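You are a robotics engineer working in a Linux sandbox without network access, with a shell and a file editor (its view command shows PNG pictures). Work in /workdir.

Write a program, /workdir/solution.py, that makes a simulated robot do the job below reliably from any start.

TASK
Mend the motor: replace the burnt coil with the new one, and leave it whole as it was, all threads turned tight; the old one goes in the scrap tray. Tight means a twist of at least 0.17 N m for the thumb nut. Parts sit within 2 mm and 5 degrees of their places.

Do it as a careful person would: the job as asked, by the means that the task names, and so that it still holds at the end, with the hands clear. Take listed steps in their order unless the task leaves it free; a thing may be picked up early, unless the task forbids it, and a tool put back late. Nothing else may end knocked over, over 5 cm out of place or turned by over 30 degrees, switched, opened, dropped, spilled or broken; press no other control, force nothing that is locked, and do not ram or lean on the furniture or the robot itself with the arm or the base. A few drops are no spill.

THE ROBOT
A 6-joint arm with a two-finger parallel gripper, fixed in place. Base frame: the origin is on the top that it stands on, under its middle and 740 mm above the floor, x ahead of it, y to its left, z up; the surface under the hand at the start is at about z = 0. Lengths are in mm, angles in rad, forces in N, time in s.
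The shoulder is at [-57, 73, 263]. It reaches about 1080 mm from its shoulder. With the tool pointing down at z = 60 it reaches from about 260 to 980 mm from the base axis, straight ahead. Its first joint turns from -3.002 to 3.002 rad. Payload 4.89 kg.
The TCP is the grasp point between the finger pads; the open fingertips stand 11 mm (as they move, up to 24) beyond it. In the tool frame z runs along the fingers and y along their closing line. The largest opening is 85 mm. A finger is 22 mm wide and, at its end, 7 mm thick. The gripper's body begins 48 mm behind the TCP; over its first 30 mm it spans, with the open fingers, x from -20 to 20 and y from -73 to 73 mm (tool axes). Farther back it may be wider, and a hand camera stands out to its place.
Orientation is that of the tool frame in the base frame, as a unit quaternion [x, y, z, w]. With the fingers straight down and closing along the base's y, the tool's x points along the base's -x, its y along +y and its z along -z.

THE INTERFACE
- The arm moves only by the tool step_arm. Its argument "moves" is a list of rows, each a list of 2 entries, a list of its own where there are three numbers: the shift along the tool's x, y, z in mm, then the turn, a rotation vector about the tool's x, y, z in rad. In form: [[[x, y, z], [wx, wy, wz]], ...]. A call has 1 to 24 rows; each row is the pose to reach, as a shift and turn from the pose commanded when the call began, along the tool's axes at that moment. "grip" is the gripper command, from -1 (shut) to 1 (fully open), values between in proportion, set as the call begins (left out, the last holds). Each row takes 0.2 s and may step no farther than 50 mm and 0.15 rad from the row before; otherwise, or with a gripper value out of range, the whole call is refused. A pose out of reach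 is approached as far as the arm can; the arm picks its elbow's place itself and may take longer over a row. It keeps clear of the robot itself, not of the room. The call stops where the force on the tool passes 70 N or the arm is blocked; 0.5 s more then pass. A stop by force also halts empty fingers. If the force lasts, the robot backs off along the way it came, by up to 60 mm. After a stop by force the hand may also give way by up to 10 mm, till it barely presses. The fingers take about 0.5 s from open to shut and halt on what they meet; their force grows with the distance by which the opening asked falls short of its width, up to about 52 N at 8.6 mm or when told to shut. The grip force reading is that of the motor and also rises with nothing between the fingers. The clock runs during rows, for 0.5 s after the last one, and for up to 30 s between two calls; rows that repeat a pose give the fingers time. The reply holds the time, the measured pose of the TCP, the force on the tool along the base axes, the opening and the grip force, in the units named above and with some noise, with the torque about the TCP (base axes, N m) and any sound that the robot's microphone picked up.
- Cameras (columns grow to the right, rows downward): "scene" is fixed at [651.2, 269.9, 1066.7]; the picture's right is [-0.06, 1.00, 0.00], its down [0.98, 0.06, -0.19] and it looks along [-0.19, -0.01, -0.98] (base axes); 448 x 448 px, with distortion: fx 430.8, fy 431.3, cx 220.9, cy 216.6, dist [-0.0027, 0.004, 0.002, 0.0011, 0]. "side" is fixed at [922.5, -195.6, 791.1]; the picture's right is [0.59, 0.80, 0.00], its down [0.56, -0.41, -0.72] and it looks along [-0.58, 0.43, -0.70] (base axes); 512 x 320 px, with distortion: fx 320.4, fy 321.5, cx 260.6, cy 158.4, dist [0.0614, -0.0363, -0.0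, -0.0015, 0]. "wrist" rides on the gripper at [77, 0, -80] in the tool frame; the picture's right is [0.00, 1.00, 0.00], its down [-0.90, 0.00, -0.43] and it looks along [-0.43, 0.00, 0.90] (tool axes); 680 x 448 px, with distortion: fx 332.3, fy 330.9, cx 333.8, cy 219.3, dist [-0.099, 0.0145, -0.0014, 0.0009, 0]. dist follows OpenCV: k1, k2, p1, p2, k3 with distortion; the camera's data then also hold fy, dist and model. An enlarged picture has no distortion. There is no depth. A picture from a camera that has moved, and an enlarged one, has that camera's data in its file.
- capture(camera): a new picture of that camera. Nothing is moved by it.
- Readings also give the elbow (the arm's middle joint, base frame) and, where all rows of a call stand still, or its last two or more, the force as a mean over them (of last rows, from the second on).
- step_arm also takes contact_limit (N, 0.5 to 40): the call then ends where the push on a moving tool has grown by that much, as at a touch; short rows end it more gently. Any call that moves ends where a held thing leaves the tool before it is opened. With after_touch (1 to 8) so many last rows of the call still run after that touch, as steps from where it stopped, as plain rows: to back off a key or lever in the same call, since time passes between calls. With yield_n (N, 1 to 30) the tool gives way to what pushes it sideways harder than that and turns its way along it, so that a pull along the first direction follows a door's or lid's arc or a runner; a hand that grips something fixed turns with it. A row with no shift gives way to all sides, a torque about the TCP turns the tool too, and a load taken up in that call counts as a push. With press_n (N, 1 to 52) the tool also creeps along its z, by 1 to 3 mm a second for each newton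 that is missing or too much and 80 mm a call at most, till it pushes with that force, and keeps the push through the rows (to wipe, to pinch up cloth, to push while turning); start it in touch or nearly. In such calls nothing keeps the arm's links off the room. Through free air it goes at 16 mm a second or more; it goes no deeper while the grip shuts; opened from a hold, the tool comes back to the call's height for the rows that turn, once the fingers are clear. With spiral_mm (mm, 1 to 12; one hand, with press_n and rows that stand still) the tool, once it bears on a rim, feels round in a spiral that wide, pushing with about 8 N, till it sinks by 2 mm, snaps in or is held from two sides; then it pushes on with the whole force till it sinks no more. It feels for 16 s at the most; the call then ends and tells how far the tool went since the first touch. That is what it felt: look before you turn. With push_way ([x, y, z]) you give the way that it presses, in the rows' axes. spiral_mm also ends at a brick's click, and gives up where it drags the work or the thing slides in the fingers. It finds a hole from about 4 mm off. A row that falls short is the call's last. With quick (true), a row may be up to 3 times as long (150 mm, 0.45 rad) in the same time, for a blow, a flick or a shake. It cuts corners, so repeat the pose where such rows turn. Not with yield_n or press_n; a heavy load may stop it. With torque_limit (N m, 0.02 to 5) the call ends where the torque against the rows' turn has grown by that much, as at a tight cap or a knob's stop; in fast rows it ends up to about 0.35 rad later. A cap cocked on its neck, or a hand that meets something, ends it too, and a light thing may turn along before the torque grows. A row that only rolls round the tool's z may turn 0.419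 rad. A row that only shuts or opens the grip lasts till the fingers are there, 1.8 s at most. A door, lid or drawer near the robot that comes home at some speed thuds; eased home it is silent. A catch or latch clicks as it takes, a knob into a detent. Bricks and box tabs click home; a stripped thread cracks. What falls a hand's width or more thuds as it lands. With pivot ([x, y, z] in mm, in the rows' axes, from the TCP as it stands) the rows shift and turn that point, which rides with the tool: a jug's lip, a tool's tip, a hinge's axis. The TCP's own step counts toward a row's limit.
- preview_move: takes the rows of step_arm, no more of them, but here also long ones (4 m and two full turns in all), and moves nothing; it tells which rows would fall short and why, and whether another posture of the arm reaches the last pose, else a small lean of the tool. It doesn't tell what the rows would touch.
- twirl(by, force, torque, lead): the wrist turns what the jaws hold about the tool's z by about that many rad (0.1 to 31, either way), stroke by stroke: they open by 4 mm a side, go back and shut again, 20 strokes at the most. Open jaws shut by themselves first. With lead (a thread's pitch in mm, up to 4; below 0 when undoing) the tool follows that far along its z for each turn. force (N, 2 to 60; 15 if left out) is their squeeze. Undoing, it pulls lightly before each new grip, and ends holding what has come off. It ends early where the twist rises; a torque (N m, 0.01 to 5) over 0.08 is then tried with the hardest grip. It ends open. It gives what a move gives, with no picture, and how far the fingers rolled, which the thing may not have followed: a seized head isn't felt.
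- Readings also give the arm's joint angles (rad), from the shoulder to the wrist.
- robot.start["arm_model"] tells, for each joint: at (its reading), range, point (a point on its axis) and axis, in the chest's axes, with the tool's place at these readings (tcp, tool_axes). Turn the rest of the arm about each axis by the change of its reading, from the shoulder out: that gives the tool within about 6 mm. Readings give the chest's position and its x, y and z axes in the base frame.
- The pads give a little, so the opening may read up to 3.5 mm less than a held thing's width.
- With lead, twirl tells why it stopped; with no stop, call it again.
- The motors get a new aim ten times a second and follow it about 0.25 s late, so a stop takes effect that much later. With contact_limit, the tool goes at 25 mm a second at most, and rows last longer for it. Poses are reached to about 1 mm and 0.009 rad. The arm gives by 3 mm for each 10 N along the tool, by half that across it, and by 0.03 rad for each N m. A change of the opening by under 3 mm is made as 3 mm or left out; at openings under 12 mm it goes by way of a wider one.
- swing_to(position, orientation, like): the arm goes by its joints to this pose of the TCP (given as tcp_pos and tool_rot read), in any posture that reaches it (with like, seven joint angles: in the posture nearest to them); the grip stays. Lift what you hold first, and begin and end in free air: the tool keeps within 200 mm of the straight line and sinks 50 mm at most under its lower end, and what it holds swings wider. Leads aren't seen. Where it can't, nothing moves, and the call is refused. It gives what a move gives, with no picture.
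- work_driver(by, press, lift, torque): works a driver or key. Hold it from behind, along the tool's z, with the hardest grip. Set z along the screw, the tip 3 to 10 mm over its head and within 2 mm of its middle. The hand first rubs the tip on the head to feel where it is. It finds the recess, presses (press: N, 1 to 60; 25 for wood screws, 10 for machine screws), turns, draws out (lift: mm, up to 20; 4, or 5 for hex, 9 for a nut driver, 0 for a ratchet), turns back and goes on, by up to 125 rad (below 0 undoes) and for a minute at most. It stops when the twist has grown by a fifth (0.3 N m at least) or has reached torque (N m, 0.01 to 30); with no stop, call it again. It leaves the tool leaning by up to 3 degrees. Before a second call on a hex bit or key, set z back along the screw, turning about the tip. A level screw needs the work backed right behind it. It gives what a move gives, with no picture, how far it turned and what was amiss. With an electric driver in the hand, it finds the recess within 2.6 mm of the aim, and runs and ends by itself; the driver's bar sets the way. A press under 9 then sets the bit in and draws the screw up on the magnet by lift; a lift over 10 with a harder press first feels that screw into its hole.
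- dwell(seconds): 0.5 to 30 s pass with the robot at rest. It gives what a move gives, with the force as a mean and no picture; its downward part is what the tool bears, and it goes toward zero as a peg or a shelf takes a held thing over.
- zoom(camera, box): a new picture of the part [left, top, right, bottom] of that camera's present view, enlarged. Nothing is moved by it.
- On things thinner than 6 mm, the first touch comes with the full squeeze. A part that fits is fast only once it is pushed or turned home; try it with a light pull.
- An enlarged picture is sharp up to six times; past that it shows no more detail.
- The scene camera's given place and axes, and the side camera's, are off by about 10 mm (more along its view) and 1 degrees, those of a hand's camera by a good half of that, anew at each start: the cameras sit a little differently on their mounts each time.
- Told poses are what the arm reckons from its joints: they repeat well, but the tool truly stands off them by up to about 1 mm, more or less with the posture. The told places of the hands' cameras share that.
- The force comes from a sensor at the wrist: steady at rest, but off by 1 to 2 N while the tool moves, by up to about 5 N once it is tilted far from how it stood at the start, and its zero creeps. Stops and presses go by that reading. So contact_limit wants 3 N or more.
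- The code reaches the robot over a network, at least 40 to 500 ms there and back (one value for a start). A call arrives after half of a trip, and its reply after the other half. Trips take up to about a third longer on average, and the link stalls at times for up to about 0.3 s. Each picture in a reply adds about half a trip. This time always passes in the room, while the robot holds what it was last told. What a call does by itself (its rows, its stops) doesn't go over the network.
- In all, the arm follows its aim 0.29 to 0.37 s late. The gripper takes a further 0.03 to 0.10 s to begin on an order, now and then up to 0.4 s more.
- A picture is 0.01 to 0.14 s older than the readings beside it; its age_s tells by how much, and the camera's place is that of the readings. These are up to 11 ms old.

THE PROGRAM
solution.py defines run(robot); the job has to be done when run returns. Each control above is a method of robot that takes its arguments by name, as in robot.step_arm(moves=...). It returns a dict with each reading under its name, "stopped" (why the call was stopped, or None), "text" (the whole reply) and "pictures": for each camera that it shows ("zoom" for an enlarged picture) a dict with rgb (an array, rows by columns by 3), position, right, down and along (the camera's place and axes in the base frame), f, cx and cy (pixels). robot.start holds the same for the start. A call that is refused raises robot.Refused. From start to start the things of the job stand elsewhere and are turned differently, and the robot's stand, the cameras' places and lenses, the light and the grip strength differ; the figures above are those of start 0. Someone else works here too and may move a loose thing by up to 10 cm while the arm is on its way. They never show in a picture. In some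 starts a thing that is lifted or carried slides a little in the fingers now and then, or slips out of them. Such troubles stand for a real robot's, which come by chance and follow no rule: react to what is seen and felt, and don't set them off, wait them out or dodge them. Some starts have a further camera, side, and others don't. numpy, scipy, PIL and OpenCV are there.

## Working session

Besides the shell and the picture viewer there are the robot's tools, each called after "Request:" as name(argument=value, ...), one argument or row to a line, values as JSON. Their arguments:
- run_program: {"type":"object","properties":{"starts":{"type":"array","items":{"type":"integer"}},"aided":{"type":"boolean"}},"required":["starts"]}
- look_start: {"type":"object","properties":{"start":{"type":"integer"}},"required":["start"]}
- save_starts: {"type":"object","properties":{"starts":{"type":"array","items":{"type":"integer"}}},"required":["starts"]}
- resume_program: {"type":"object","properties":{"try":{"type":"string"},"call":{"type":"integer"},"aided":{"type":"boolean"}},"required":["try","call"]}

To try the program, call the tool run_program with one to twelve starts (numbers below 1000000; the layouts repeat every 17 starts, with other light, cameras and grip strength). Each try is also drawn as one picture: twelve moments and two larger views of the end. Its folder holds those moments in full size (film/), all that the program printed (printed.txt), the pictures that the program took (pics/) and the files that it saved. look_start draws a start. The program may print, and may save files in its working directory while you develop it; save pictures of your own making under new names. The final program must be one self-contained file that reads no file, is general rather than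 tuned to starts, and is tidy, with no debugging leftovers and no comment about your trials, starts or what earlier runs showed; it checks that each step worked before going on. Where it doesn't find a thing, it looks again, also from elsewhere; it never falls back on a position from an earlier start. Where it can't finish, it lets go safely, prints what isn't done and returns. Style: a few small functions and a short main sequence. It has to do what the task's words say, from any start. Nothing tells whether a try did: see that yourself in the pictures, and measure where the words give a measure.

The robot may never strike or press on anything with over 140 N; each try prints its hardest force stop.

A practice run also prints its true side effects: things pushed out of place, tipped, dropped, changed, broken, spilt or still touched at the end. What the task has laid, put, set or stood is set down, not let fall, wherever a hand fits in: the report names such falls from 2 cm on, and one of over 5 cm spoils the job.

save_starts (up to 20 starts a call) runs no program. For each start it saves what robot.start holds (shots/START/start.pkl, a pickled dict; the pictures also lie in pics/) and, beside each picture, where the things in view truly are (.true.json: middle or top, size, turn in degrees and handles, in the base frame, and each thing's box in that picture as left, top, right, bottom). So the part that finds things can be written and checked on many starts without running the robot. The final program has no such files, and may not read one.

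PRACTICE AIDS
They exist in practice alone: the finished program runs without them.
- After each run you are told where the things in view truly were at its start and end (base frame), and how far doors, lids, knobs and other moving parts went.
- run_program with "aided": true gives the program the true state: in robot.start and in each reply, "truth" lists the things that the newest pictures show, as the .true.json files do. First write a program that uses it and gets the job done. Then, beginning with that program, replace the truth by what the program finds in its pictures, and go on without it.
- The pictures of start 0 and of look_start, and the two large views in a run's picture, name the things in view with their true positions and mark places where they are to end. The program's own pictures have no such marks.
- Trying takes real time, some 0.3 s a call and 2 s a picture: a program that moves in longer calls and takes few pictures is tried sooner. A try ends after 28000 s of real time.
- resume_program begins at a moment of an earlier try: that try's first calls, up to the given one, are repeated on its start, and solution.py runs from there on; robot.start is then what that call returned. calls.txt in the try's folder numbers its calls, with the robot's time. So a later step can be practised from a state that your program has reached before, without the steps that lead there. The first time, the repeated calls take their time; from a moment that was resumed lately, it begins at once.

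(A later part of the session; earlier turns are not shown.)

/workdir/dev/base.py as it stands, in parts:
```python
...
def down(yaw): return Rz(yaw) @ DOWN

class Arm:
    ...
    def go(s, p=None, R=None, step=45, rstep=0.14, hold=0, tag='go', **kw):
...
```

Request:
run_program(
  starts=[1],
  aided=true,
)

```text
start 1: the program ran to its end; ended at 29 s after 24 calls; force stops 0; side effects: pressed on workshop walls with the arm or base; picture: runs/002_start1/film.png
truly, at the start (base frame, mm): new coil middle [619.0, 125.0, 20.0], turned -139.0 degrees; motor cover middle [400.0, 200.0, 81.0], turned 0.0 degrees; thumb nut middle [354.0, 200.0, 93.0], turned 0.0 degrees; thumb nut middle [446.0, 200.0, 93.0], turned 0.0 degrees; fan propeller middle [399.0, 214.0, 134.0], turned 0.0 degrees; burnt coil middle [400.0, 200.0, 58.0], turned 0.0 degrees; motor scrap top [782.0, 161.0, 4.0], turned 13.0 degrees; pivot block middle [260.0, -120.0, 15.0], turned -14.0 degrees
truly, at the end (base frame, mm): new coil middle [619.0, 125.0, 20.0], turned -139.0 degrees; motor cover middle [400.0, 200.0, 81.0], turned 0.0 degrees; thumb nut middle [354.0, 200.0, 93.0], turned 0.0 degrees; thumb nut middle [446.0, 200.0, 93.0], turned 0.0 degrees; fan propeller middle [399.0, 214.0, 134.0], turned 0.0 degrees; burnt coil middle [400.0, 200.0, 58.0], turned 0.0 degrees; motor scrap top [782.0, 161.0, 4.0], turned 13.0 degrees; fan motor leaflet middle [473.0, 495.0, 133.0], turned 0.0 degrees; rotor stand middle [590.0, 310.0, 8.0], turned 0.0 degrees
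0.0, 1.0, -0.001, 0.0]
ft_force: [0.4, -0.1, 0.4]
ft_torque: [0.04, 0.04, -0.01]
width: 85.1
gripper_force: 0.0
joint angles: [-0.099, -0.382, 0.0, 2.121, 1.738, 1.573, -0.099]
elbow: [-97.1, 23.1, 657.0]
joints allow a turn about the tool's z of: [3.142, -2.967]
chest position: [-0.1, -0.2, 263.0]
chest axes: [[1.0, 0.0001, 0.0], [-0.0001, 1.0, 0.0], [0.0, 0.0, 1.0]]
go t 3.7 p [399.7, 200.4, 300.2] yaw -0.0 F [0.0, 0.5, 1.0] T [-0.06, 0.0, -0.01] w 85.1 g 0.0 stop None []
go t 7.8 p [399.1, 250.0, 330.7] yaw 90.2 F [0.7, -0.1, 0.0] T [0.02, 0.09, 0.0] w 85.1 g 0.0 stop None []
go t 9.5 p [399.3, 330.4, 330.0] yaw 90.2 F [0.7, 0.1, -0.2] T [0.0, 0.08, 0.0] w 85.1 g 0.1 stop None []
[400.          34.39563344 235.81438244]
go t 12.2 p [399.7, 34.3, 330.1] yaw 90.0 F [-0.7, -0.6, 0.6] T [0.08, -0.11, -0.07] w 85.1 g 0.2 stop None []
go t 13.8 p [399.6, 34.7, 236.2] yaw 90.1 F [-0.6, -0.5, 0.7] T [0.08, -0.1, -0.06] w 85.1 g 0.0 stop None []
go t 16.1 p [399.9, 34.3, 330.3] yaw 90.0 F [-0.3, -0.1, 0.2] T [0.06, -0.06, -0.05] w 85.1 g 0.1 stop None []
[282.90002941  82.90002941 235.81438244]
go t 18.2 p [288.7, 80.5, 329.9] yaw 47.4 F [0.1, -0.1, -0.8] T [0.13, -0.03, -0.02] w 85.1 g 0.1 stop None []
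go t 19.3 p [288.4, 80.2, 328.0] yaw 47.5 F [-0.3, -0.3, -0.1] T [0.11, -0.04, -0.04] w 85.1 g 0.1 stop None []
go t 21.9 p [288.4, 80.8, 422.0] yaw 47.4 F [0.2, -0.5, -0.1] T [0.14, 0.03, 0.0] w 85.1 g 0.1 stop None []
[307.12310416 292.87689584 265.60897726]
go t 24.9 p [306.7, 138.8, 421.4] yaw 19.4 F [-0.5, 0.1, 0.5] T [0.02, -0.04, -0.07] w 85.1 g 0.1 stop stopped in row 6: the arm was blocked; the commanded pose is now the measured one []
t: 24.9
tcp_pos: [306.7, 138.8, 421.4]
tool_rot: [-0.17, 0.96, 0.064, 0.212]
ft_force: [-0.5, 0.1, 0.5]
ft_torque: [0.02, -0.04, -0.07]
width: 85.1
gripper_force: 0.1
joint angles: [-0.311, -0.983, 0.0, 2.272, 1.621, 1.264, -0.607]
elbow: [-274.0, 115.0, 499.0]
joints allow a turn about the tool's z of: [3.665, -2.443]
the forearm leant on something, up to 168 N
chest position: [-0.1, -0.2, 263.0]
chest axes: [[1.0, 0.0, 0.0], [0.0, 1.0, 0.0], [0.0, 0.0, 1.0]]
hardest press of base, trunk or arm so far: 165 N
stops so far: 1
stopped in row 6: the arm was blocked; the commanded pose is now the measured one
go t 27.0 p [307.2, 231.2, 327.2] yaw -20.0 F [0.6, 0.0, 0.0] T [0.03, 0.07, -0.03] w 85.1 g 0.0 stop None []
go t 28.8 p [307.2, 231.1, 327.2] yaw -19.9 F [0.6, 0.0, -0.1] T [0.01, 0.07, -0.04] w 85.1 g 0.1 stop None []
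```

```bash
cd /workdir && ls runs/* runs/002_start1/* && cat runs/002_start1/printed.txt | head -50; cat runs/002_start1/calls.txt | cut -c1-200
```

```text
runs/002_start1/calls.txt
runs/002_start1/film.png
runs/002_start1/printed.txt
runs/002_start1/solution.py

runs/002_start1:
calls.txt
film
film.png
pics
printed.txt
solution.py

runs/002_start1/film:
00_0s.png
01_0s.png
02_8s.png
03_8s.png
04_14s.png
05_14s.png
06_19s.png
07_19s.png
08_25s.png
09_25s.png
10_29s.png
11_29s.png

runs/002_start1/pics:
000_scene.json
000_scene.png
000_side.json
000_side.png
000_wrist.json
000_wrist.png
001_zoom.json
001_zoom.png
004_wrist.json
004_wrist.png
005_zoom.json
005_zoom.png
008_wrist.json
008_wrist.png
010_wrist.json
010_wrist.png
014_wrist.json
014_wrist.png
015_zoom.json
015_zoom.png
020_wrist.json
020_wrist.png
021_zoom.json
021_zoom.png
026_wrist.json
026_wrist.png
027_zoom.json
027_zoom.png
2.03 times; it has an f, cx and cy of its own
{'position': array([ 670. , -153.4, 1370.8]), 'right': array([0.9652, 0.2617, 0.    ]), 'down': array([ 0.2527, -0.9321, -0.2593]), 'along': array([-0.0679,  0.2503, -0.9658]), 'f': 1253.4, 'cx': 246.5, 'cy': 474.3, 'age_s': 0.103} (448, 448, 3)
go t 2.2 p [399.5, 100.2, 350.2] yaw 0.0 F [0.4, -0.1, 0.4] T [0.04, 0.04, -0.01] w 85.1 g 0.0 stop None []
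t: 2.2
tcp_pos: [399.5, 100.2, 350.2]
tool_rot: [0.0, 1.0, -0.001, 0.0]
ft_force: [0.4, -0.1, 0.4]
ft_torque: [0.04, 0.04, -0.01]
width: 85.1
gripper_force: 0.0
joint angles: [-0.099, -0.382, 0.0, 2.121, 1.738, 1.573, -0.099]
elbow: [-97.1, 23.1, 657.0]
joints allow a turn about the tool's z of: [3.142, -2.967]
chest position: [-0.1, -0.2, 263.0]
chest axes: [[1.0, 0.0001, 0.0], [-0.0001, 1.0, 0.0], [0.0, 0.0, 1.0]]
go t 3.7 p [399.7, 200.4, 300.2] yaw -0.0 F [0.0, 0.5, 1.0] T [-0.06, 0.0, -0.01] w 85.1 g 0.0 stop None []
go t 7.8 p [399.1, 250.0, 330.7] yaw 90.2 F [0.7, -0.1, 0.0] T [0.02, 0.09, 0.0] w 85.1 g 0.0 stop None []
go t 9.5 p [399.3, 330.4, 330.0] yaw 90.2 F [0.7, 0.1, -0.2] T [0.0, 0.08, 0.0] w 85.1 g 0.1 stop None []
[400.          34.39563344 235.81438244]
go t 12.2 p [399.7, 34.3, 330.1] yaw 90.0 F [-0.7, -0.6, 0.6] T [0.08, -0.11, -0.07] w 85.1 g 0.2 stop None []
go t 13.8 p [399.6, 34.7, 236.2] yaw 90.1 F [-0.6, -0.5, 0.7] T [0.08, -0.1, -0.06] w 85.1 g 0.0 stop None []
go t 16.1 p [399.9, 34.3, 330.3] yaw 90.0 F [-0.3, -0.1, 0.2] T [0.06, -0.06, -0.05] w 85.1 g 0.1 stop None []
[282.90002941  82.90002941 235.81438244]
go t 18.2 p [288.7, 80.5, 329.9] yaw 47.4 F [0.1, -0.1, -0.8] T [0.13, -0.03, -0.02] w 85.1 g 0.1 stop None []
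go t 19.3 p [288.4, 80.2, 328.0] yaw 47.5 F [-0.3, -0.3, -0.1] T [0.11, -0.04, -0.04] w 85.1 g 0.1 stop None []
go t 21.9 p [288.4, 80.8, 422.0] yaw 47.4 F [0.2, -0.5, -0.1] T [0.14, 0.03, 0.0] w 85.1 g 0.1 stop None []
[307.12310416 292.87689584 265.60897726]
go t 24.9 p [306.7, 138.8, 421.4] yaw 19.4 F [-0.5, 0.1, 0.5] T [0.02, -0.04, -0.07] w 85.1 g 0.1 stop stopped in row 6: the arm was blocked; the commanded pose is now the measured one []
t: 24.9
tcp_pos: [306.7, 138.8, 421.4]
tool_rot: [-0.17, 0.96, 0.064, 0.212]
ft_force: [-0.5, 0.1, 0.5]
ft_torque: [0.02, -0.04, -0.07]
width: 85.1
gripper_force: 0.1
joint angles: [-0.311, -0.983, 0.0, 2.272, 1.621, 1.264, -0.607]
elbow: [-274.0, 115.0, 499.0]
joints allow a turn about the tool's z of: [3.665, -2.443]
the forearm leant on something, up to 168 N
chest position: [-0.1, -0.2, 263.0]
chest axes: [[1.0, 0.0, 0.0], [0.0, 1.0, 0.0], [0.0, 0.0, 1.0]]
hardest press of base, trunk or arm so far: 165 N
stops so far: 1
stopped in row 6: the arm was blocked; the commanded pose is now the measured one
go t 27.0 p [307.2, 231.2, 327.2] yaw -20.0 F [0.6, 0.0, 0.0] T [0.03, 0.07, -0.03] w 85.1 g 0.0 stop None []
go t 28.8 p [307.2, 231.1, 327.2] yaw -19.9 F [0.6, 0.0, -0.1] T [0.01, 0.07, -0.04] w 85.1 g 0.1 stop None []
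1 0.2 s zoom
2 2.2 s step_arm
3 3.7 s step_arm
4 4.0 s capture
5 4.3 s zoom
6 7.8 s step_arm
7 8.0 s capture
8 9.5 s step_arm
9 9.8 s capture
10 12.2 s step_arm
11 13.8 s step_arm
12 14.0 s capture
13 14.4 s zoom
14 16.1 s step_arm
15 18.2 s step_arm
16 19.3 s step_arm
17 19.6 s capture
18 20.1 s zoom
19 21.9 s step_arm
20 24.9 s step_arm
21 27.0 s step_arm
22 27.2 s capture
23 27.6 s zoom
24 28.8 s step_arm
```

View /workdir/runs/002_start1/film.png

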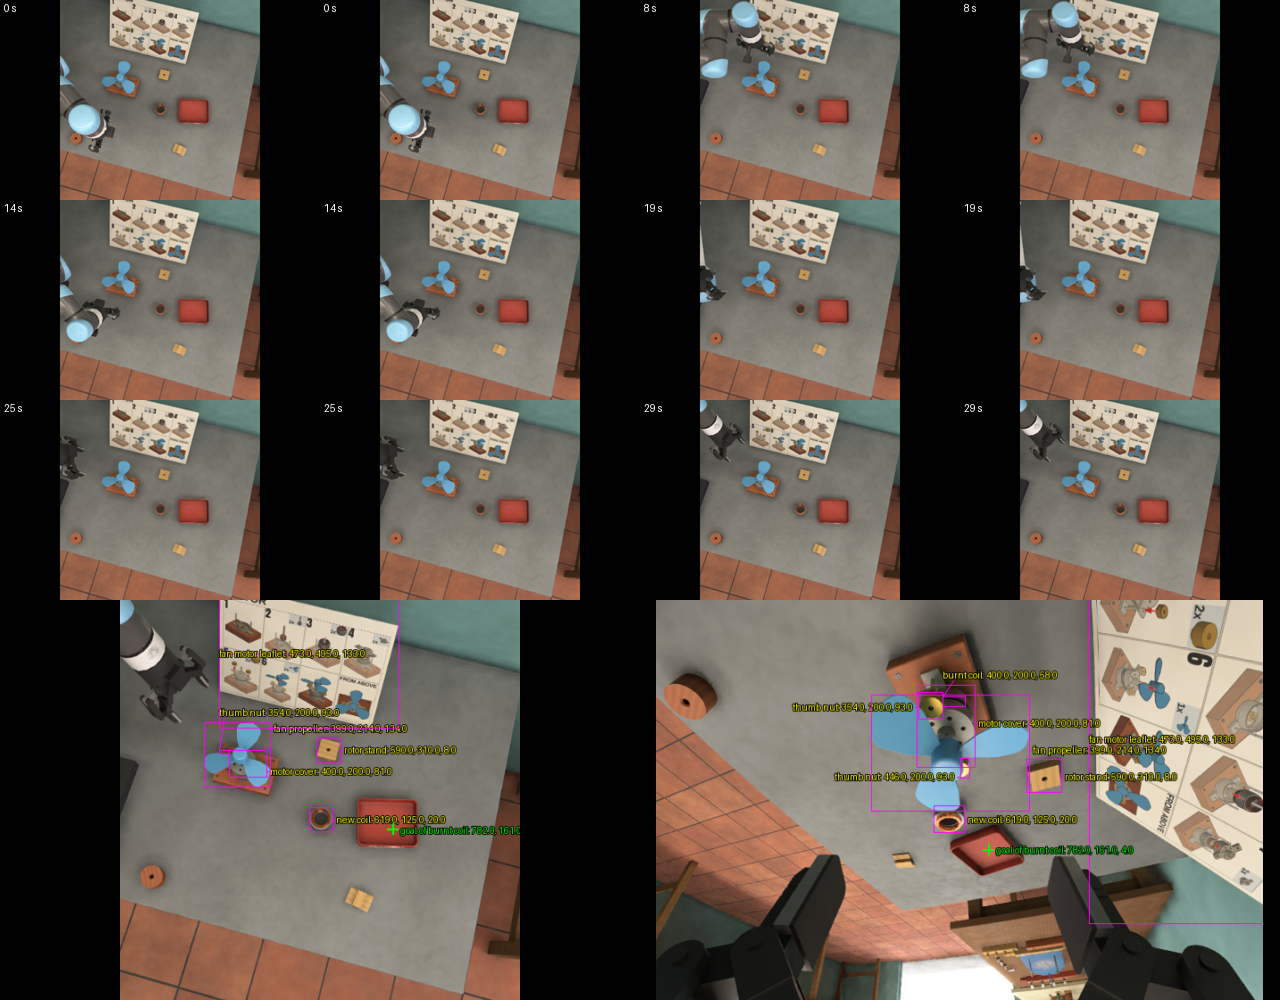

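```bash
cd /workdir && cat > dev/mont.py <<'EOF'
import sys, cv2, numpy as np
out=sys.argv[1]; cols=int(sys.argv[2]); sc=float(sys.argv[3]); fs=sys.argv[4:]
ims=[cv2.imread(f) for f in fs]
ims=[cv2.resize(i,None,fx=sc,fy=sc,interpolation=cv2.INTER_CUBIC if sc>1 else cv2.INTER_AREA) for i in ims]
H=max(i.shape[0] for i in ims); W=max(i.shape[1] for i in ims)
rows=(len(ims)+cols-1)//cols
M=np.zeros((rows*H,cols*W,3),np.uint8)
for k,(i,f) in enumerate(zip(ims,fs)):
    cv2.putText(i,'/'.join(f.split('/')[-3:]).replace('pics/',''),(3,12),0,0.4,(0,255,255),1)
    M[k//cols*H:k//cols*H+i.shape[0],k%cols*W:k%cols*W+i.shape[1]]=i
cv2.imwrite(out,M)
EOF
P=runs/002_start1/pics; python3 dev/mont.py v/a.png 2 1 $P/004_wrist.png $P/005_zoom.png $P/008_wrist.png $P/010_wrist.png $P/014_wrist.png $P/015_zoom.png; python3 dev/mont.py v/b.png 2 1 $P/001_zoom.png $P/021_zoom.png $P/026_wrist.png $P/027_zoom.png; cat $P/005_zoom.json
```

```text
{"position": [322.5, 200.1, 380.2], "right": [0.0009, 1.0, 0.0022], "down": [0.9023, -0.0018, 0.4311], "along": [0.4311, 0.0016, -0.9023], "f": 693.1, "cx": 337.6, "cy": 211.6, "age_s": 0.113}
```

View /workdir/v/a.png

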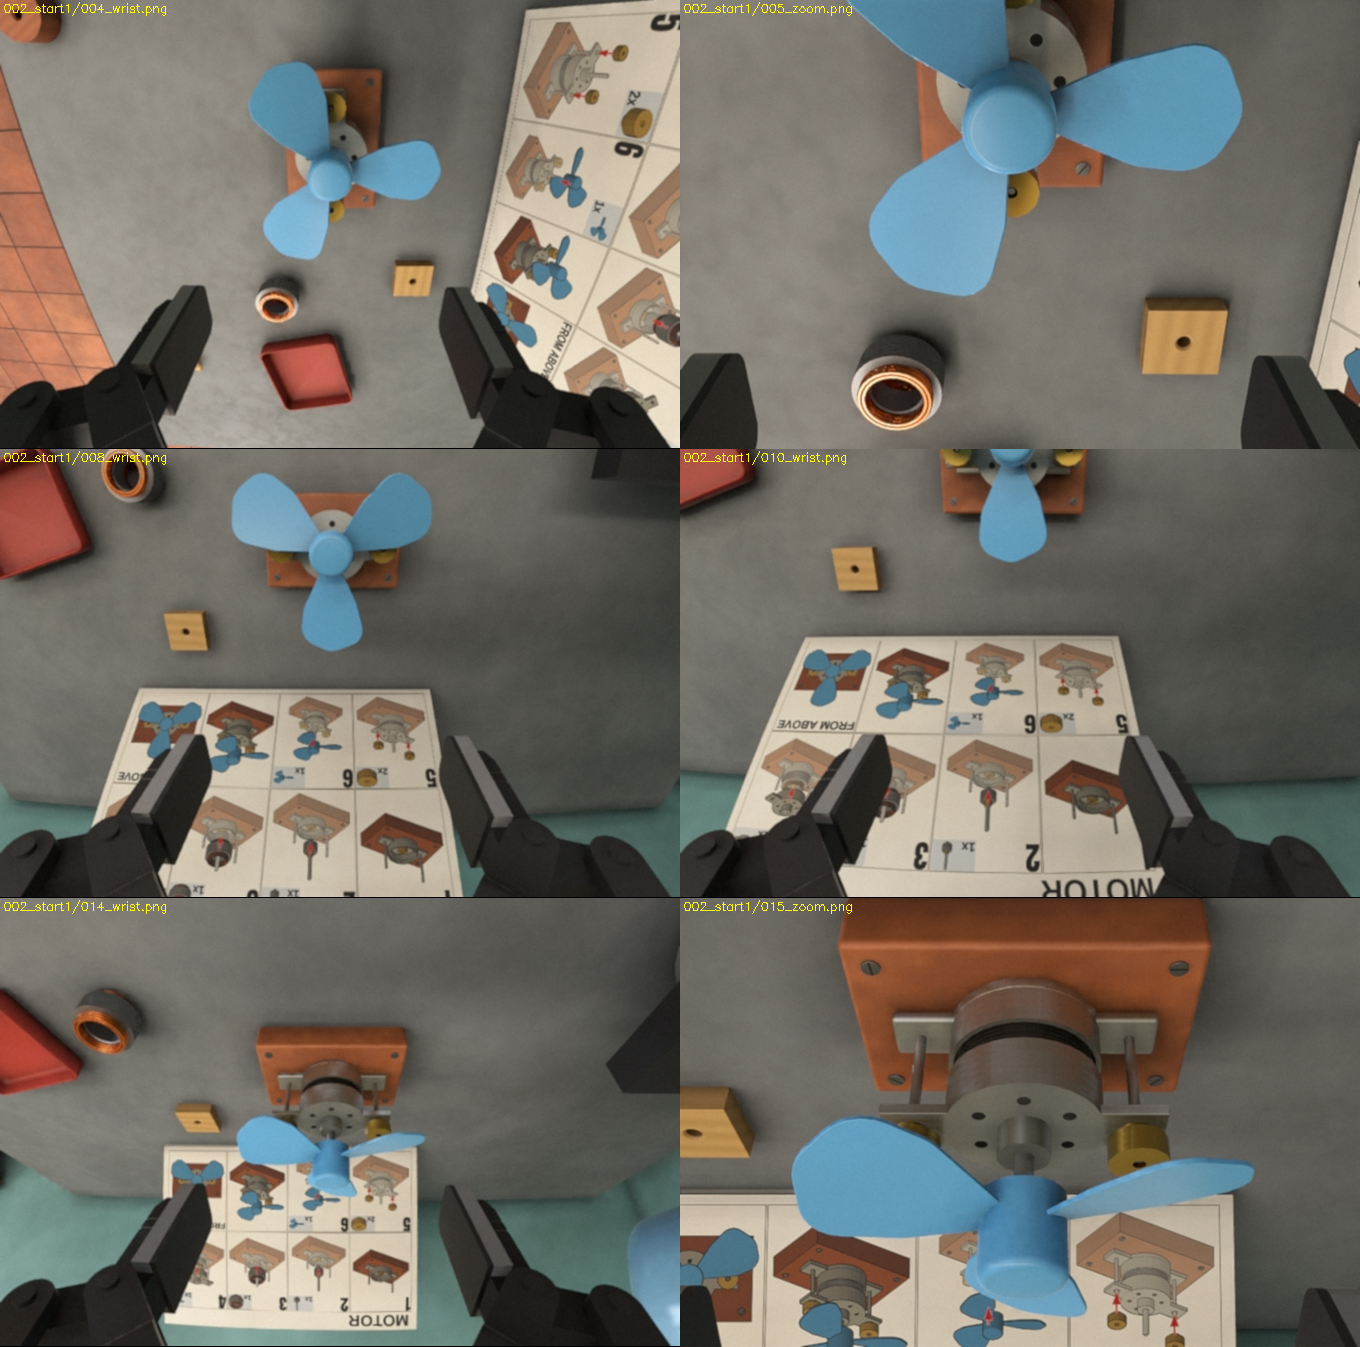

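View /workdir/v/b.png

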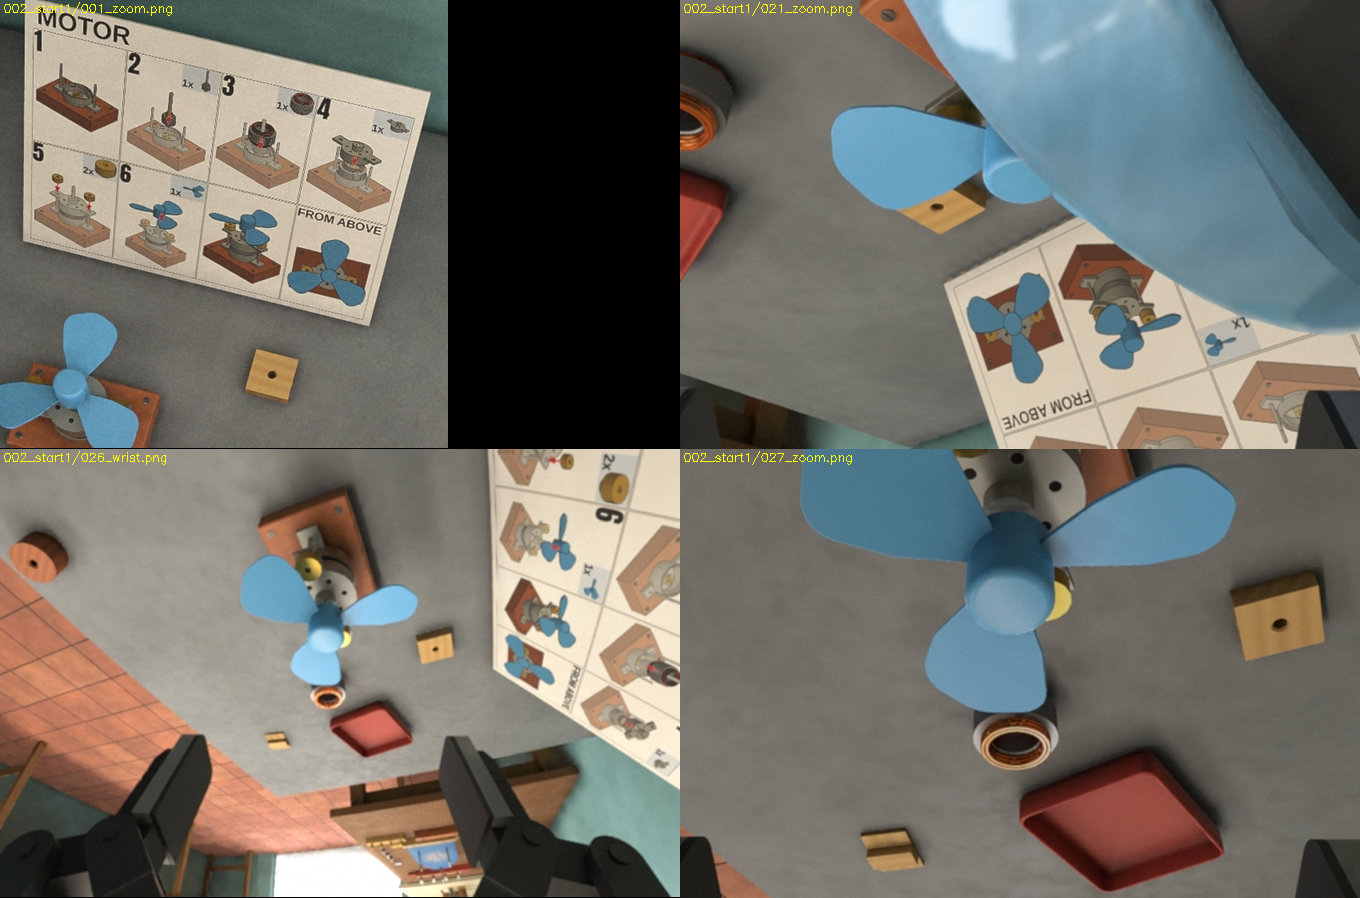

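```bash
cd /workdir && cat >> dev/base.py <<'EOF'

def look_pose(target, dist, az, el):
    along = np.array([np.cos(az)*np.cos(el), np.sin(az)*np.cos(el), -np.sin(el)])
    right = np.array([-np.sin(az), np.cos(az), 0])
    dn = np.cross(along, right)
    C = np.array([right, dn, along]).T
    Ct = np.array([[0,1,0],[-0.9027,0,-0.4302],[-0.4302,0,0.9027]]).T
    R = C @ Ct.T
    cam = np.array(target) - dist*along
    return cam - R @ np.array([77,0,-80.]), R

def wrist_px(a, P):
    C = a.R @ np.array([[0,1,0],[-0.9027,0,-0.4302],[-0.4302,0,0.9027]]).T
    c = a.p + a.R @ np.array([77,0,-80.])
    q = C.T @ (np.array(P,float)-c)
    x,y = q[:2]/q[2]; r2=x*x+y*y; k=1-0.099*r2+0.0145*r2*r2
    return np.array([333.8+332.3*x*k, 219.3+330.9*y*k]), q[2]

def zoom_at(a, P, half):
    uv, d = wrist_px(a, P)
    h = max(38, 332*half/d); w = h*680/448
    box = [uv[0]-w, uv[1]-h, uv[0]+w, uv[1]+h]
    box = [int(max(0,box[0])), int(max(0,box[1])), int(min(680,box[2])), int(min(448,box[3]))]
    return a.r.zoom(camera='wrist', box=box)
EOF
cat > dev/ex2.py <<'EOF'
def run(robot):
    a = Arm(robot)
    M = np.array([400,200,0.])
    for box in ([112,10,162,70],[160,20,210,85],[205,32,255,97],[250,42,305,107],[112,68,162,128],[155,76,205,136],[195,85,245,145],[238,95,293,155]):
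        robot.zoom(camera='scene', box=box)
    C = np.array([619,125,20.])
    for az in (0, np.pi/2, -np.pi/2, np.pi*0.9):
        p,R = look_pose(C, 210, az, 0.75)
        a.go([p[0],p[1],250], R)
        a.go(p,R)
        zoom_at(a, C, 40)
        a.go([p[0],p[1],250], R)
        if az<0: a.go(R=down(0))
    a.go([619,125,250], down(0))
    a.go([619+77,125,110], down(0))
    zoom_at(a, C, 40)
    a.go([619+77,125,260], down(0))
EOF
cat dev/base.py dev/ex2.py > solution.py
```

```text
(no output)
```

Request:
run_program(
  starts=[1],
  aided=true,
)

```text
start 1: the program ran to its end; ended at 45 s after 29 calls; force stops 0; side effects: none; picture: runs/003_start1/film.png
truly, at the start (base frame, mm): new coil middle [619.0, 125.0, 20.0], turned -139.0 degrees; motor cover middle [400.0, 200.0, 81.0], turned 0.0 degrees; thumb nut middle [354.0, 200.0, 93.0], turned 0.0 degrees; thumb nut middle [446.0, 200.0, 93.0], turned 0.0 degrees; fan propeller middle [399.0, 214.0, 134.0], turned 0.0 degrees; burnt coil middle [400.0, 200.0, 58.0], turned 0.0 degrees; motor scrap top [782.0, 161.0, 4.0], turned 13.0 degrees; pivot block middle [260.0, -120.0, 15.0], turned -14.0 degrees
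truly, at the end (base frame, mm): new coil middle [619.0, 125.0, 20.0], turned -139.0 degrees; motor cover middle [400.0, 200.0, 81.0], turned 0.0 degrees; thumb nut middle [354.0, 200.0, 93.0], turned 0.0 degrees; thumb nut middle [446.0, 200.0, 93.0], turned 0.0 degrees; fan propeller middle [399.0, 214.0, 134.0], turned 0.0 degrees; motor scrap top [782.0, 161.0, 4.0], turned 13.0 degrees; scrap tray middle [782.0, 161.0, 13.0], turned 13.0 degrees; washer rest middle [760.0, -40.0, 7.0], turned -9.0 degrees; rotor stand middle [590.0, 310.0, 8.0], turned 0.0 degrees
go t 4.9 p [565.3, 125.5, 250.6] yaw 0.2 F [0.1, -0.4, -0.3] T [0.08, -0.01, 0.01] w 85.1 g 0.0 stop None []
go t 6.5 p [565.9, 125.2, 117.9] yaw 0.0 F [0.2, -0.4, 1.1] T [0.08, 0.08, -0.02] w 85.1 g 0.0 stop None []
go t 8.3 p [565.5, 125.2, 250.5] yaw 0.0 F [0.5, 0.0, 0.0] T [0.03, 0.07, -0.04] w 85.1 g 0.0 stop None []
go t 11.6 p [618.8, 72.4, 250.7] yaw 90.2 F [-0.2, 0.5, -0.3] T [0.0, -0.04, -0.02] w 85.1 g 0.1 stop None []
go t 13.1 p [618.2, 72.8, 118.1] yaw 90.1 F [0.1, -0.6, 0.8] T [0.08, 0.0, 0.0] w 85.1 g 0.1 stop None []
go t 15.0 p [618.4, 72.5, 250.1] yaw 90.1 F [0.0, -0.6, 0.4] T [0.11, -0.01, -0.02] w 85.1 g 0.1 stop None []
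go t 20.5 p [618.4, 177.5, 250.0] yaw -89.8 F [1.7, -0.5, 0.2] T [0.03, 0.21, -0.09] w 85.1 g 0.1 stop None []
go t 22.1 p [618.9, 177.6, 117.5] yaw -89.8 F [1.2, -0.4, 0.0] T [0.0, 0.16, -0.05] w 85.1 g 0.0 stop None []
go t 23.9 p [618.6, 177.4, 250.4] yaw -89.7 F [1.1, -0.2, -0.4] T [-0.04, 0.15, -0.06] w 85.1 g 0.1 stop None []
go t 27.2 p [618.5, 177.9, 250.1] yaw 0.1 F [0.6, 0.2, 0.2] T [-0.03, 0.07, 0.0] w 85.1 g 0.1 stop None []
go t 32.4 p [668.7, 108.9, 250.0] yaw 162.1 F [0.0, 0.1, 0.9] T [0.0, -0.07, 0.02] w 85.1 g 0.1 stop None []
go t 33.9 p [668.3, 108.9, 117.6] yaw 161.9 F [0.2, -0.2, 0.4] T [0.01, -0.02, 0.01] w 85.1 g 0.0 stop None []
go t 35.8 p [668.2, 109.0, 250.1] yaw 162.0 F [0.0, 0.1, 0.4] T [-0.01, -0.06, 0.0] w 85.1 g 0.0 stop None []
go t 40.9 p [619.2, 124.8, 250.3] yaw 0.2 F [1.0, 0.2, 0.3] T [-0.01, 0.12, 0.0] w 85.1 g 0.1 stop None []
go t 42.6 p [695.8, 125.1, 110.1] yaw 0.3 F [0.0, 0.1, 0.6] T [-0.01, -0.02, -0.01] w 85.1 g 0.1 stop None []
go t 44.8 p [695.9, 125.2, 260.6] yaw 0.3 F [0.2, -0.2, 0.2] T [0.05, -0.01, -0.02] w 85.1 g 0.0 stop None []
```

```bash
cd /workdir && P=runs/003_start1/pics; ls $P/*zoom.png; python3 dev/mont.py v/a.png 4 0.9 $(ls $P/*zoom.png | head -8); python3 dev/mont.py v/b.png 2 1 $(ls $P/*zoom.png | tail -5)
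```

```text
runs/003_start1/pics/001_zoom.png
runs/003_start1/pics/002_zoom.png
runs/003_start1/pics/003_zoom.png
runs/003_start1/pics/004_zoom.png
runs/003_start1/pics/005_zoom.png
runs/003_start1/pics/006_zoom.png
runs/003_start1/pics/007_zoom.png
runs/003_start1/pics/008_zoom.png
runs/003_start1/pics/012_zoom.png
runs/003_start1/pics/017_zoom.png
runs/003_start1/pics/022_zoom.png
runs/003_start1/pics/029_zoom.png
runs/003_start1/pics/034_zoom.png
```

View /workdir/v/a.png

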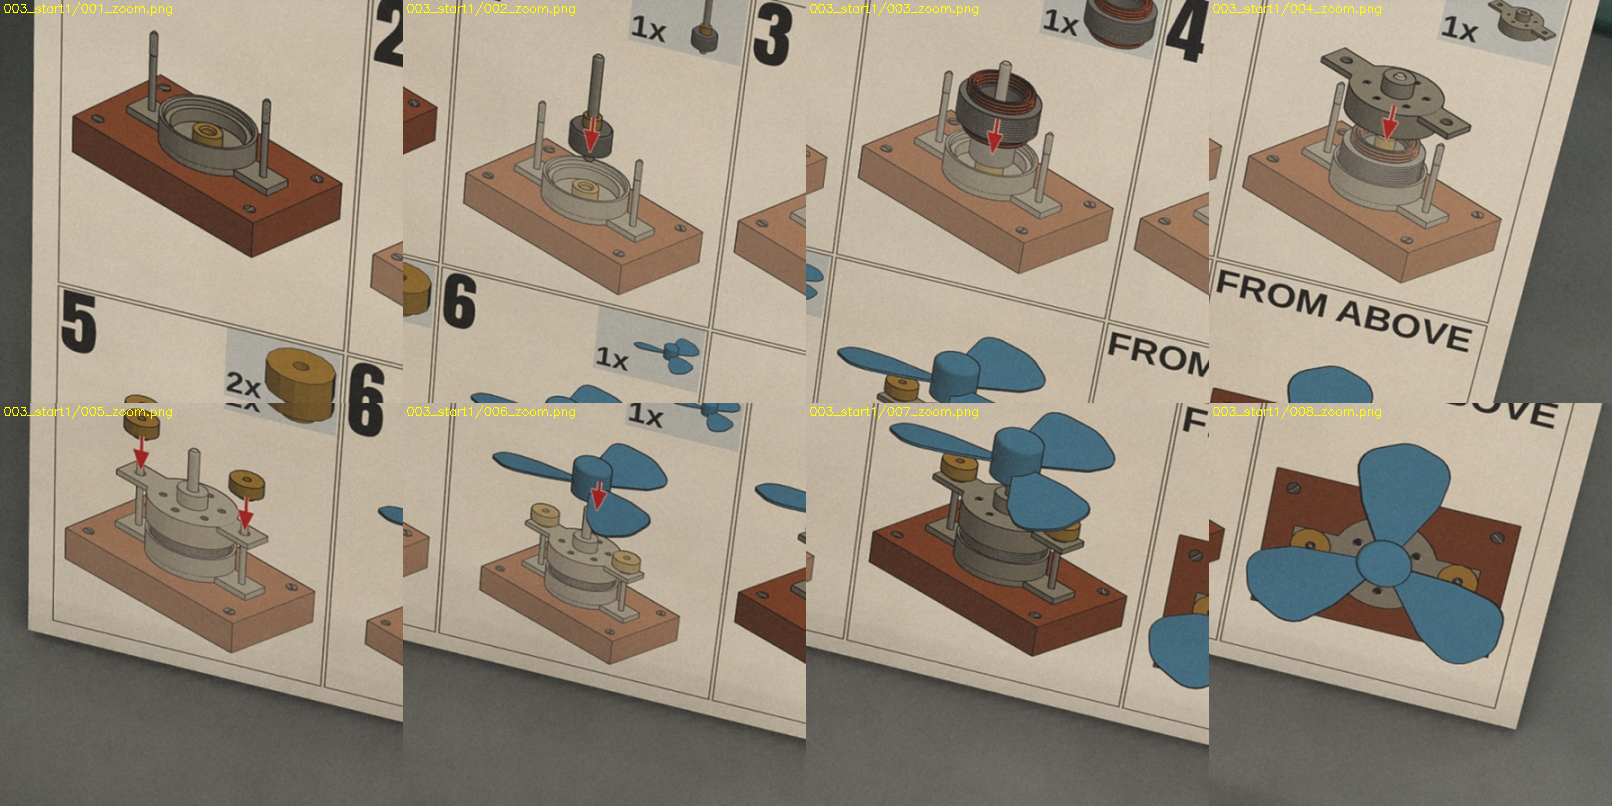

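View /workdir/v/b.png

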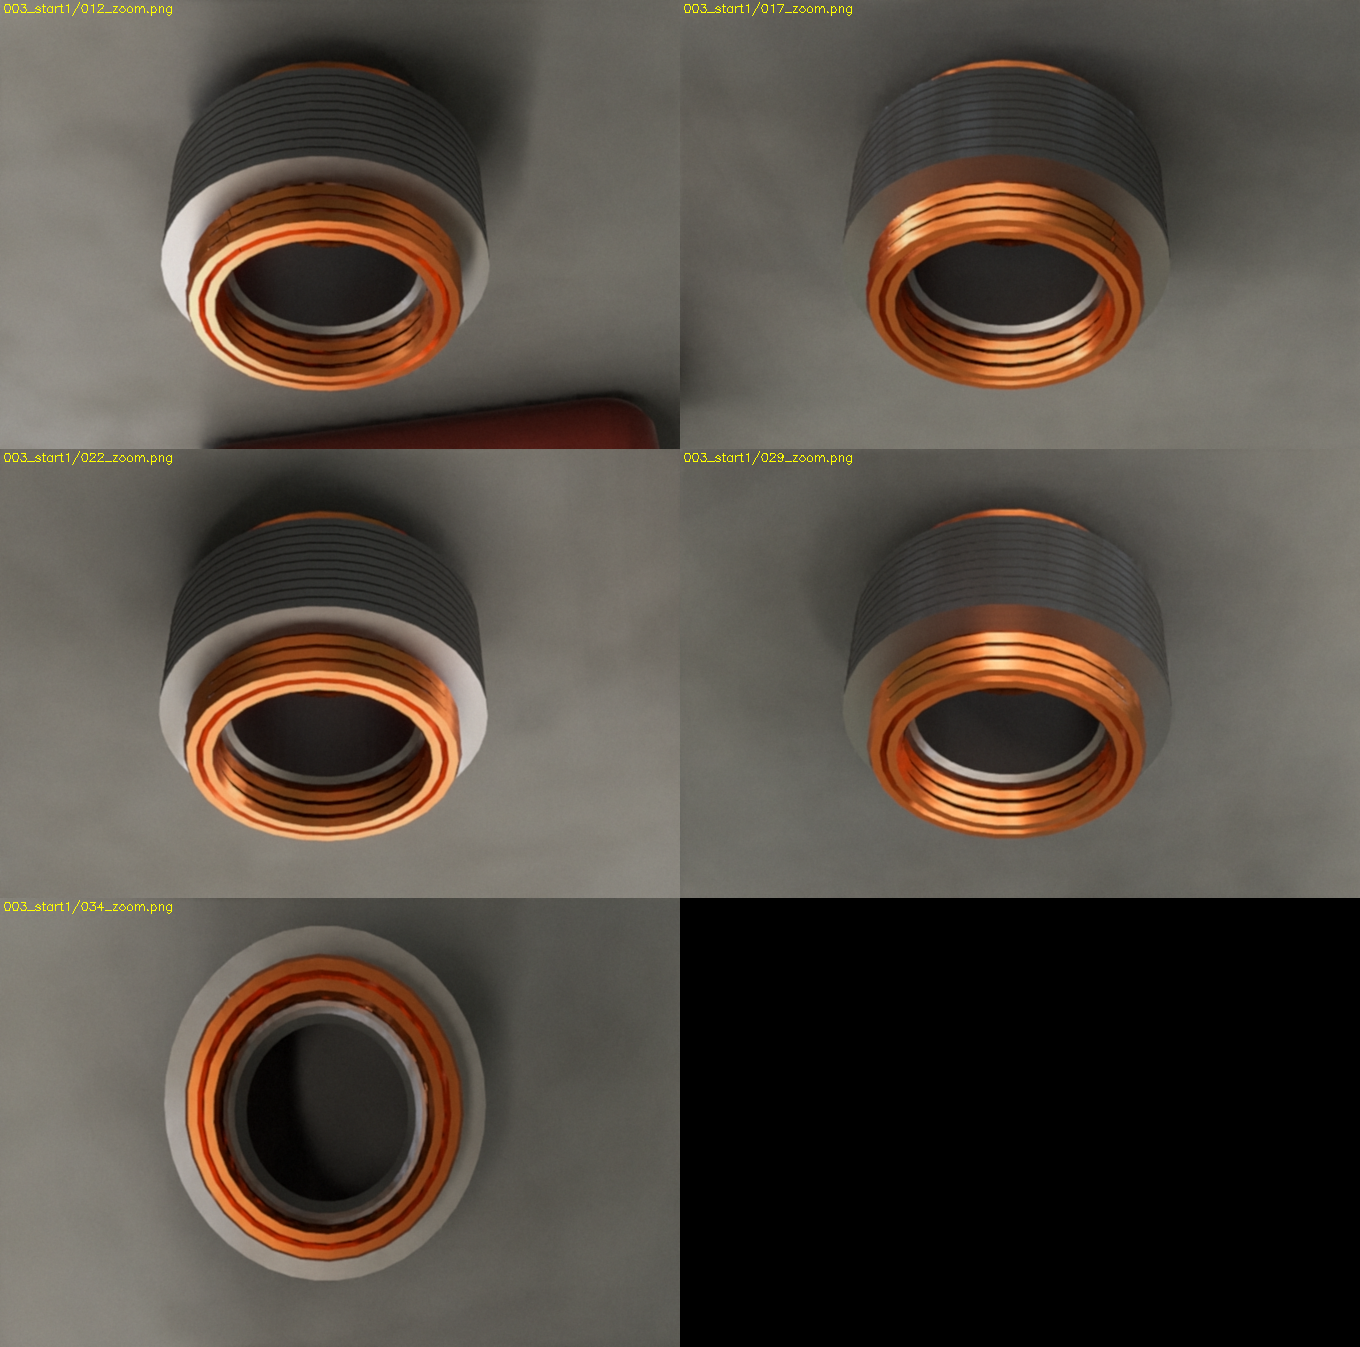

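```bash
cd /workdir && cat > dev/ex3.py <<'EOF'
def run(robot):
    a = Arm(robot)
    M = np.array([500,150,0.])
    a.go([500,-50,300], down(0))
    for w in (85, 58, 25, 0):
        a.go([500,-50,45], down(0), grip=w/42.5-1, hold=3)
        a.go([500,-50,0], step=2, contact_limit=4, tag='touch%d'%w)
        a.go([500,-50,45])
    a.go([500,-50,250], down(np.pi/2), grip=1)
    for az, el, z in ((np.pi/2, 0.15, 135),(np.pi/2, 0.15, 75)):
        p,R = look_pose(M+[0,0,z], 270, az, el)
        print(p)
        a.go([p[0],p[1],250], R)
        a.go(p,R)
        zoom_at(a, M+[0,0,z], 45)
    zoom_at(a, M+[46,0,90], 20)
    a.go([p[0],p[1],280], R)
    az=np.pi*0.72
    p,R = look_pose(M+[0,0,110], 270, az, 0.15)
    a.go([p[0],p[1],280], R)
    a.go(p,R)
    zoom_at(a, M+[0,0,110], 55)
    a.go([p[0],p[1],280], R)
EOF
cat dev/base.py dev/ex3.py > solution.py
```

```text
(no output)
```

Request:
run_program(
  starts=[10],
  aided=true,
)

```text
start 10: the program ran to its end; ended at 45 s after 26 calls; force stops 0; side effects: none; picture: runs/004_start10/film.png
truly, at the start (base frame, mm): new coil middle [682.0, 119.0, 20.0], turned -68.0 degrees; motor cover middle [500.0, 150.0, 81.0], turned 0.0 degrees; thumb nut middle [454.0, 150.0, 93.0], turned 0.0 degrees; thumb nut middle [546.0, 150.0, 93.0], turned 0.0 degrees; fan propeller middle [499.0, 164.0, 134.0], turned 0.0 degrees; burnt coil middle [500.0, 150.0, 58.0], turned 0.0 degrees; motor scrap top [883.0, 229.0, 4.0], turned -18.0 degrees; fan motor leaflet middle [499.0, 453.0, 133.0], turned 8.0 degrees
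truly, at the end (base frame, mm): motor rotor middle [500.0, 150.0, 86.0], turned 0.0 degrees; new coil middle [682.0, 119.0, 20.0], turned -68.0 degrees; motor cover middle [500.0, 150.0, 81.0], turned 0.0 degrees; thumb nut middle [454.0, 150.0, 93.0], turned 0.0 degrees; thumb nut middle [546.0, 150.0, 93.0], turned 0.0 degrees; fan propeller middle [499.0, 164.0, 134.0], turned 0.0 degrees; burnt coil middle [500.0, 150.0, 58.0], turned 0.0 degrees; motor scrap top [883.0, 229.0, 4.0], turned -18.0 degrees; rotor stand middle [690.0, 260.0, 8.0], turned 0.0 degrees; washer rest middle [860.0, -90.0, 7.0], turned -9.0 degrees; pivot block middle [360.0, -170.0, 15.0], turned -14.0 degrees; scrap tray middle [883.0, 229.0, 13.0], turned -18.0 degrees
z of: [3.491, -2.618]
chest position: [-0.0, 0.0, 263.2]
chest axes: [[1.0, 0.0, 0.0], [0.0, 1.0, 0.0], [0.0, 0.0, 1.0]]
stopped in row 13: the force on the tool changed by as much as was asked; the commanded pose now lies on the row's line, as far along as the tool got
go t 22.5 p [500.3, -50.5, 45.1] yaw 0.0 F [0.3, -0.3, -0.2] T [0.06, 0.08, 0.0] w 25.2 g 0.0 stop None []
go t 24.1 p [500.1, -50.8, 45.3] yaw 0.0 F [0.3, -0.1, -0.3] T [0.03, 0.07, -0.01] w 0.0 g 43.0 stop None []
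touch0 t 27.3 p [500.1, -50.7, 24.2] yaw 0.0 F [-0.6, -0.1, 1.0] T [0.02, -0.05, -0.01] w 0.0 g 43.7 stop stopped in row 13: the force on the tool changed by as much as was asked; the commanded pose now lies on the row's line, as far along as the tool got []
t: 27.3
tcp_pos: [500.1, -50.7, 24.2]
tool_rot: [0.0, 1.0, 0.0, 0.001]
ft_force: [-0.6, -0.1, 1.0]
ft_torque: [0.02, -0.05, -0.01]
width: 0.0
gripper_force: 43.7
joint angles: [-0.422, 0.489, 0.0, 2.335, 2.826, 1.571, -0.422]
elbow: [245.1, -75.1, 638.0]
joints allow a turn about the tool's z of: [3.491, -2.618]
chest position: [-0.0, 0.0, 263.2]
chest axes: [[1.0, 0.0, 0.0], [0.0, 1.0, 0.0], [0.0, 0.0, 1.0]]
stopped in row 13: the force on the tool changed by as much as was asked; the commanded pose now lies on the row's line, as far along as the tool got
go t 28.2 p [499.7, -49.7, 45.1] yaw 0.0 F [0.3, 0.4, 0.2] T [-0.07, 0.06, -0.02] w 0.0 g 42.9 stop None []
go t 31.4 p [500.3, -49.3, 250.5] yaw 89.8 F [0.0, -0.2, -0.2] T [0.07, 0.01, -0.03] w 85.2 g 0.1 stop None []
[500.          -7.56559341 194.30412947]
go t 33.5 p [499.8, -6.7, 249.7] yaw 90.0 F [-0.6, 1.1, 1.7] T [-0.24, -0.03, -0.13] w 85.2 g 0.0 stop None []
go t 34.7 p [500.2, -7.0, 194.2] yaw 89.9 F [-1.0, 1.3, 2.5] T [-0.36, -0.07, -0.15] w 85.2 g 0.0 stop None []
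[500.          -7.56559341 134.30412947]
go t 36.3 p [500.0, -6.9, 249.8] yaw 90.1 F [-1.0, 1.3, 1.3] T [-0.24, -0.07, -0.16] w 85.2 g 0.1 stop None []
go t 37.7 p [500.4, -7.2, 133.7] yaw 90.1 F [-0.8, 1.1, 2.2] T [-0.32, -0.04, -0.12] w 85.2 g 0.1 stop None []
go t 39.7 p [499.8, -6.8, 280.1] yaw 90.0 F [-0.9, 1.3, 1.2] T [-0.18, -0.04, -0.13] w 85.2 g 0.1 stop None []
go t 41.4 p [601.0, 29.6, 279.9] yaw 129.8 F [-1.8, 0.3, 1.8] T [-0.15, -0.24, -0.17] w 85.2 g 0.0 stop None []
go t 42.9 p [601.5, 28.9, 168.4] yaw 129.7 F [-2.2, 0.1, 2.1] T [-0.17, -0.32, -0.23] w 85.2 g 0.0 stop None []
go t 44.5 p [600.7, 29.1, 280.0] yaw 129.6 F [-1.2, 0.5, 2.1] T [-0.18, -0.2, -0.12] w 85.2 g 0.1 stop None []
```

```bash
cd /workdir && P=runs/004_start10/pics; grep touch runs/004_start10/printed.txt | cut -c1-130; python3 dev/mont.py v/a.png 2 1.2 $(ls $P/*zoom.png); cat $P/*zoom.json; ls $P
```

```text
touch85 t 9.5 p [499.6, -50.5, 11.1] yaw 0.0 F [-0.1, 0.0, 0.7] T [0.01, -0.02, -0.01] w 85.2 g 0.6 stop stopped in row 20: the fo
touch58 t 15.6 p [500.7, -49.9, 19.4] yaw 0.0 F [-0.1, 0.1, 0.4] T [0.02, 0.0, -0.01] w 58.3 g 0.1 stop stopped in row 15: the for
touch25 t 21.6 p [499.4, -49.6, 23.9] yaw 0.0 F [0.0, 0.1, 0.8] T [0.01, -0.01, -0.01] w 25.2 g 0.0 stop stopped in row 13: the fo
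touch0 t 27.3 p [500.1, -50.7, 24.2] yaw 0.0 F [-0.6, -0.1, 1.0] T [0.02, -0.05, -0.01] w 0.0 g 43.7 stop stopped in row 13: the f
{"position": [500.3, -116.3, 175.0], "right": [-1.0, -0.0013, -0.0003], "down": [-0.0005, 0.1483, 0.989], "along": [-0.0013, 0.989, -0.1484], "f": 1325.8, "cx": 343.3, "cy": 227.6, "age_s": 0.029}{"position": [500.3, -116.5, 114.6], "right": [-1.0, -0.0014, -0.0005], "down": [-0.0007, 0.1475, 0.9891], "along": [-0.0013, 0.9891, -0.1475], "f": 1325.8, "cx": 343.3, "cy": 227.6, "age_s": 0.041}{"position": [500.2, -116.5, 114.8], "right": [-1.0, -0.0011, -0.0007], "down": [-0.0008, 0.1487, 0.9889], "along": [-0.001, 0.9889, -0.1487], "f": 1924.9, "cx": 677.4, "cy": 119.1, "age_s": 0.024}{"position": [670.7, -55.1, 149.4], "right": [-0.77, -0.638, -0.0009], "down": [-0.0946, 0.1128, 0.9891], "along": [-0.631, 0.7617, -0.1472], "f": 1085.4, "cx": 341.3, "cy": 226.8, "age_s": 0.048}000_scene.json
000_scene.png
000_side.json
000_side.png
000_wrist.json
000_wrist.png
022_zoom.json
022_zoom.png
025_zoom.json
025_zoom.png
026_zoom.json
026_zoom.png
031_zoom.json
031_zoom.png
```

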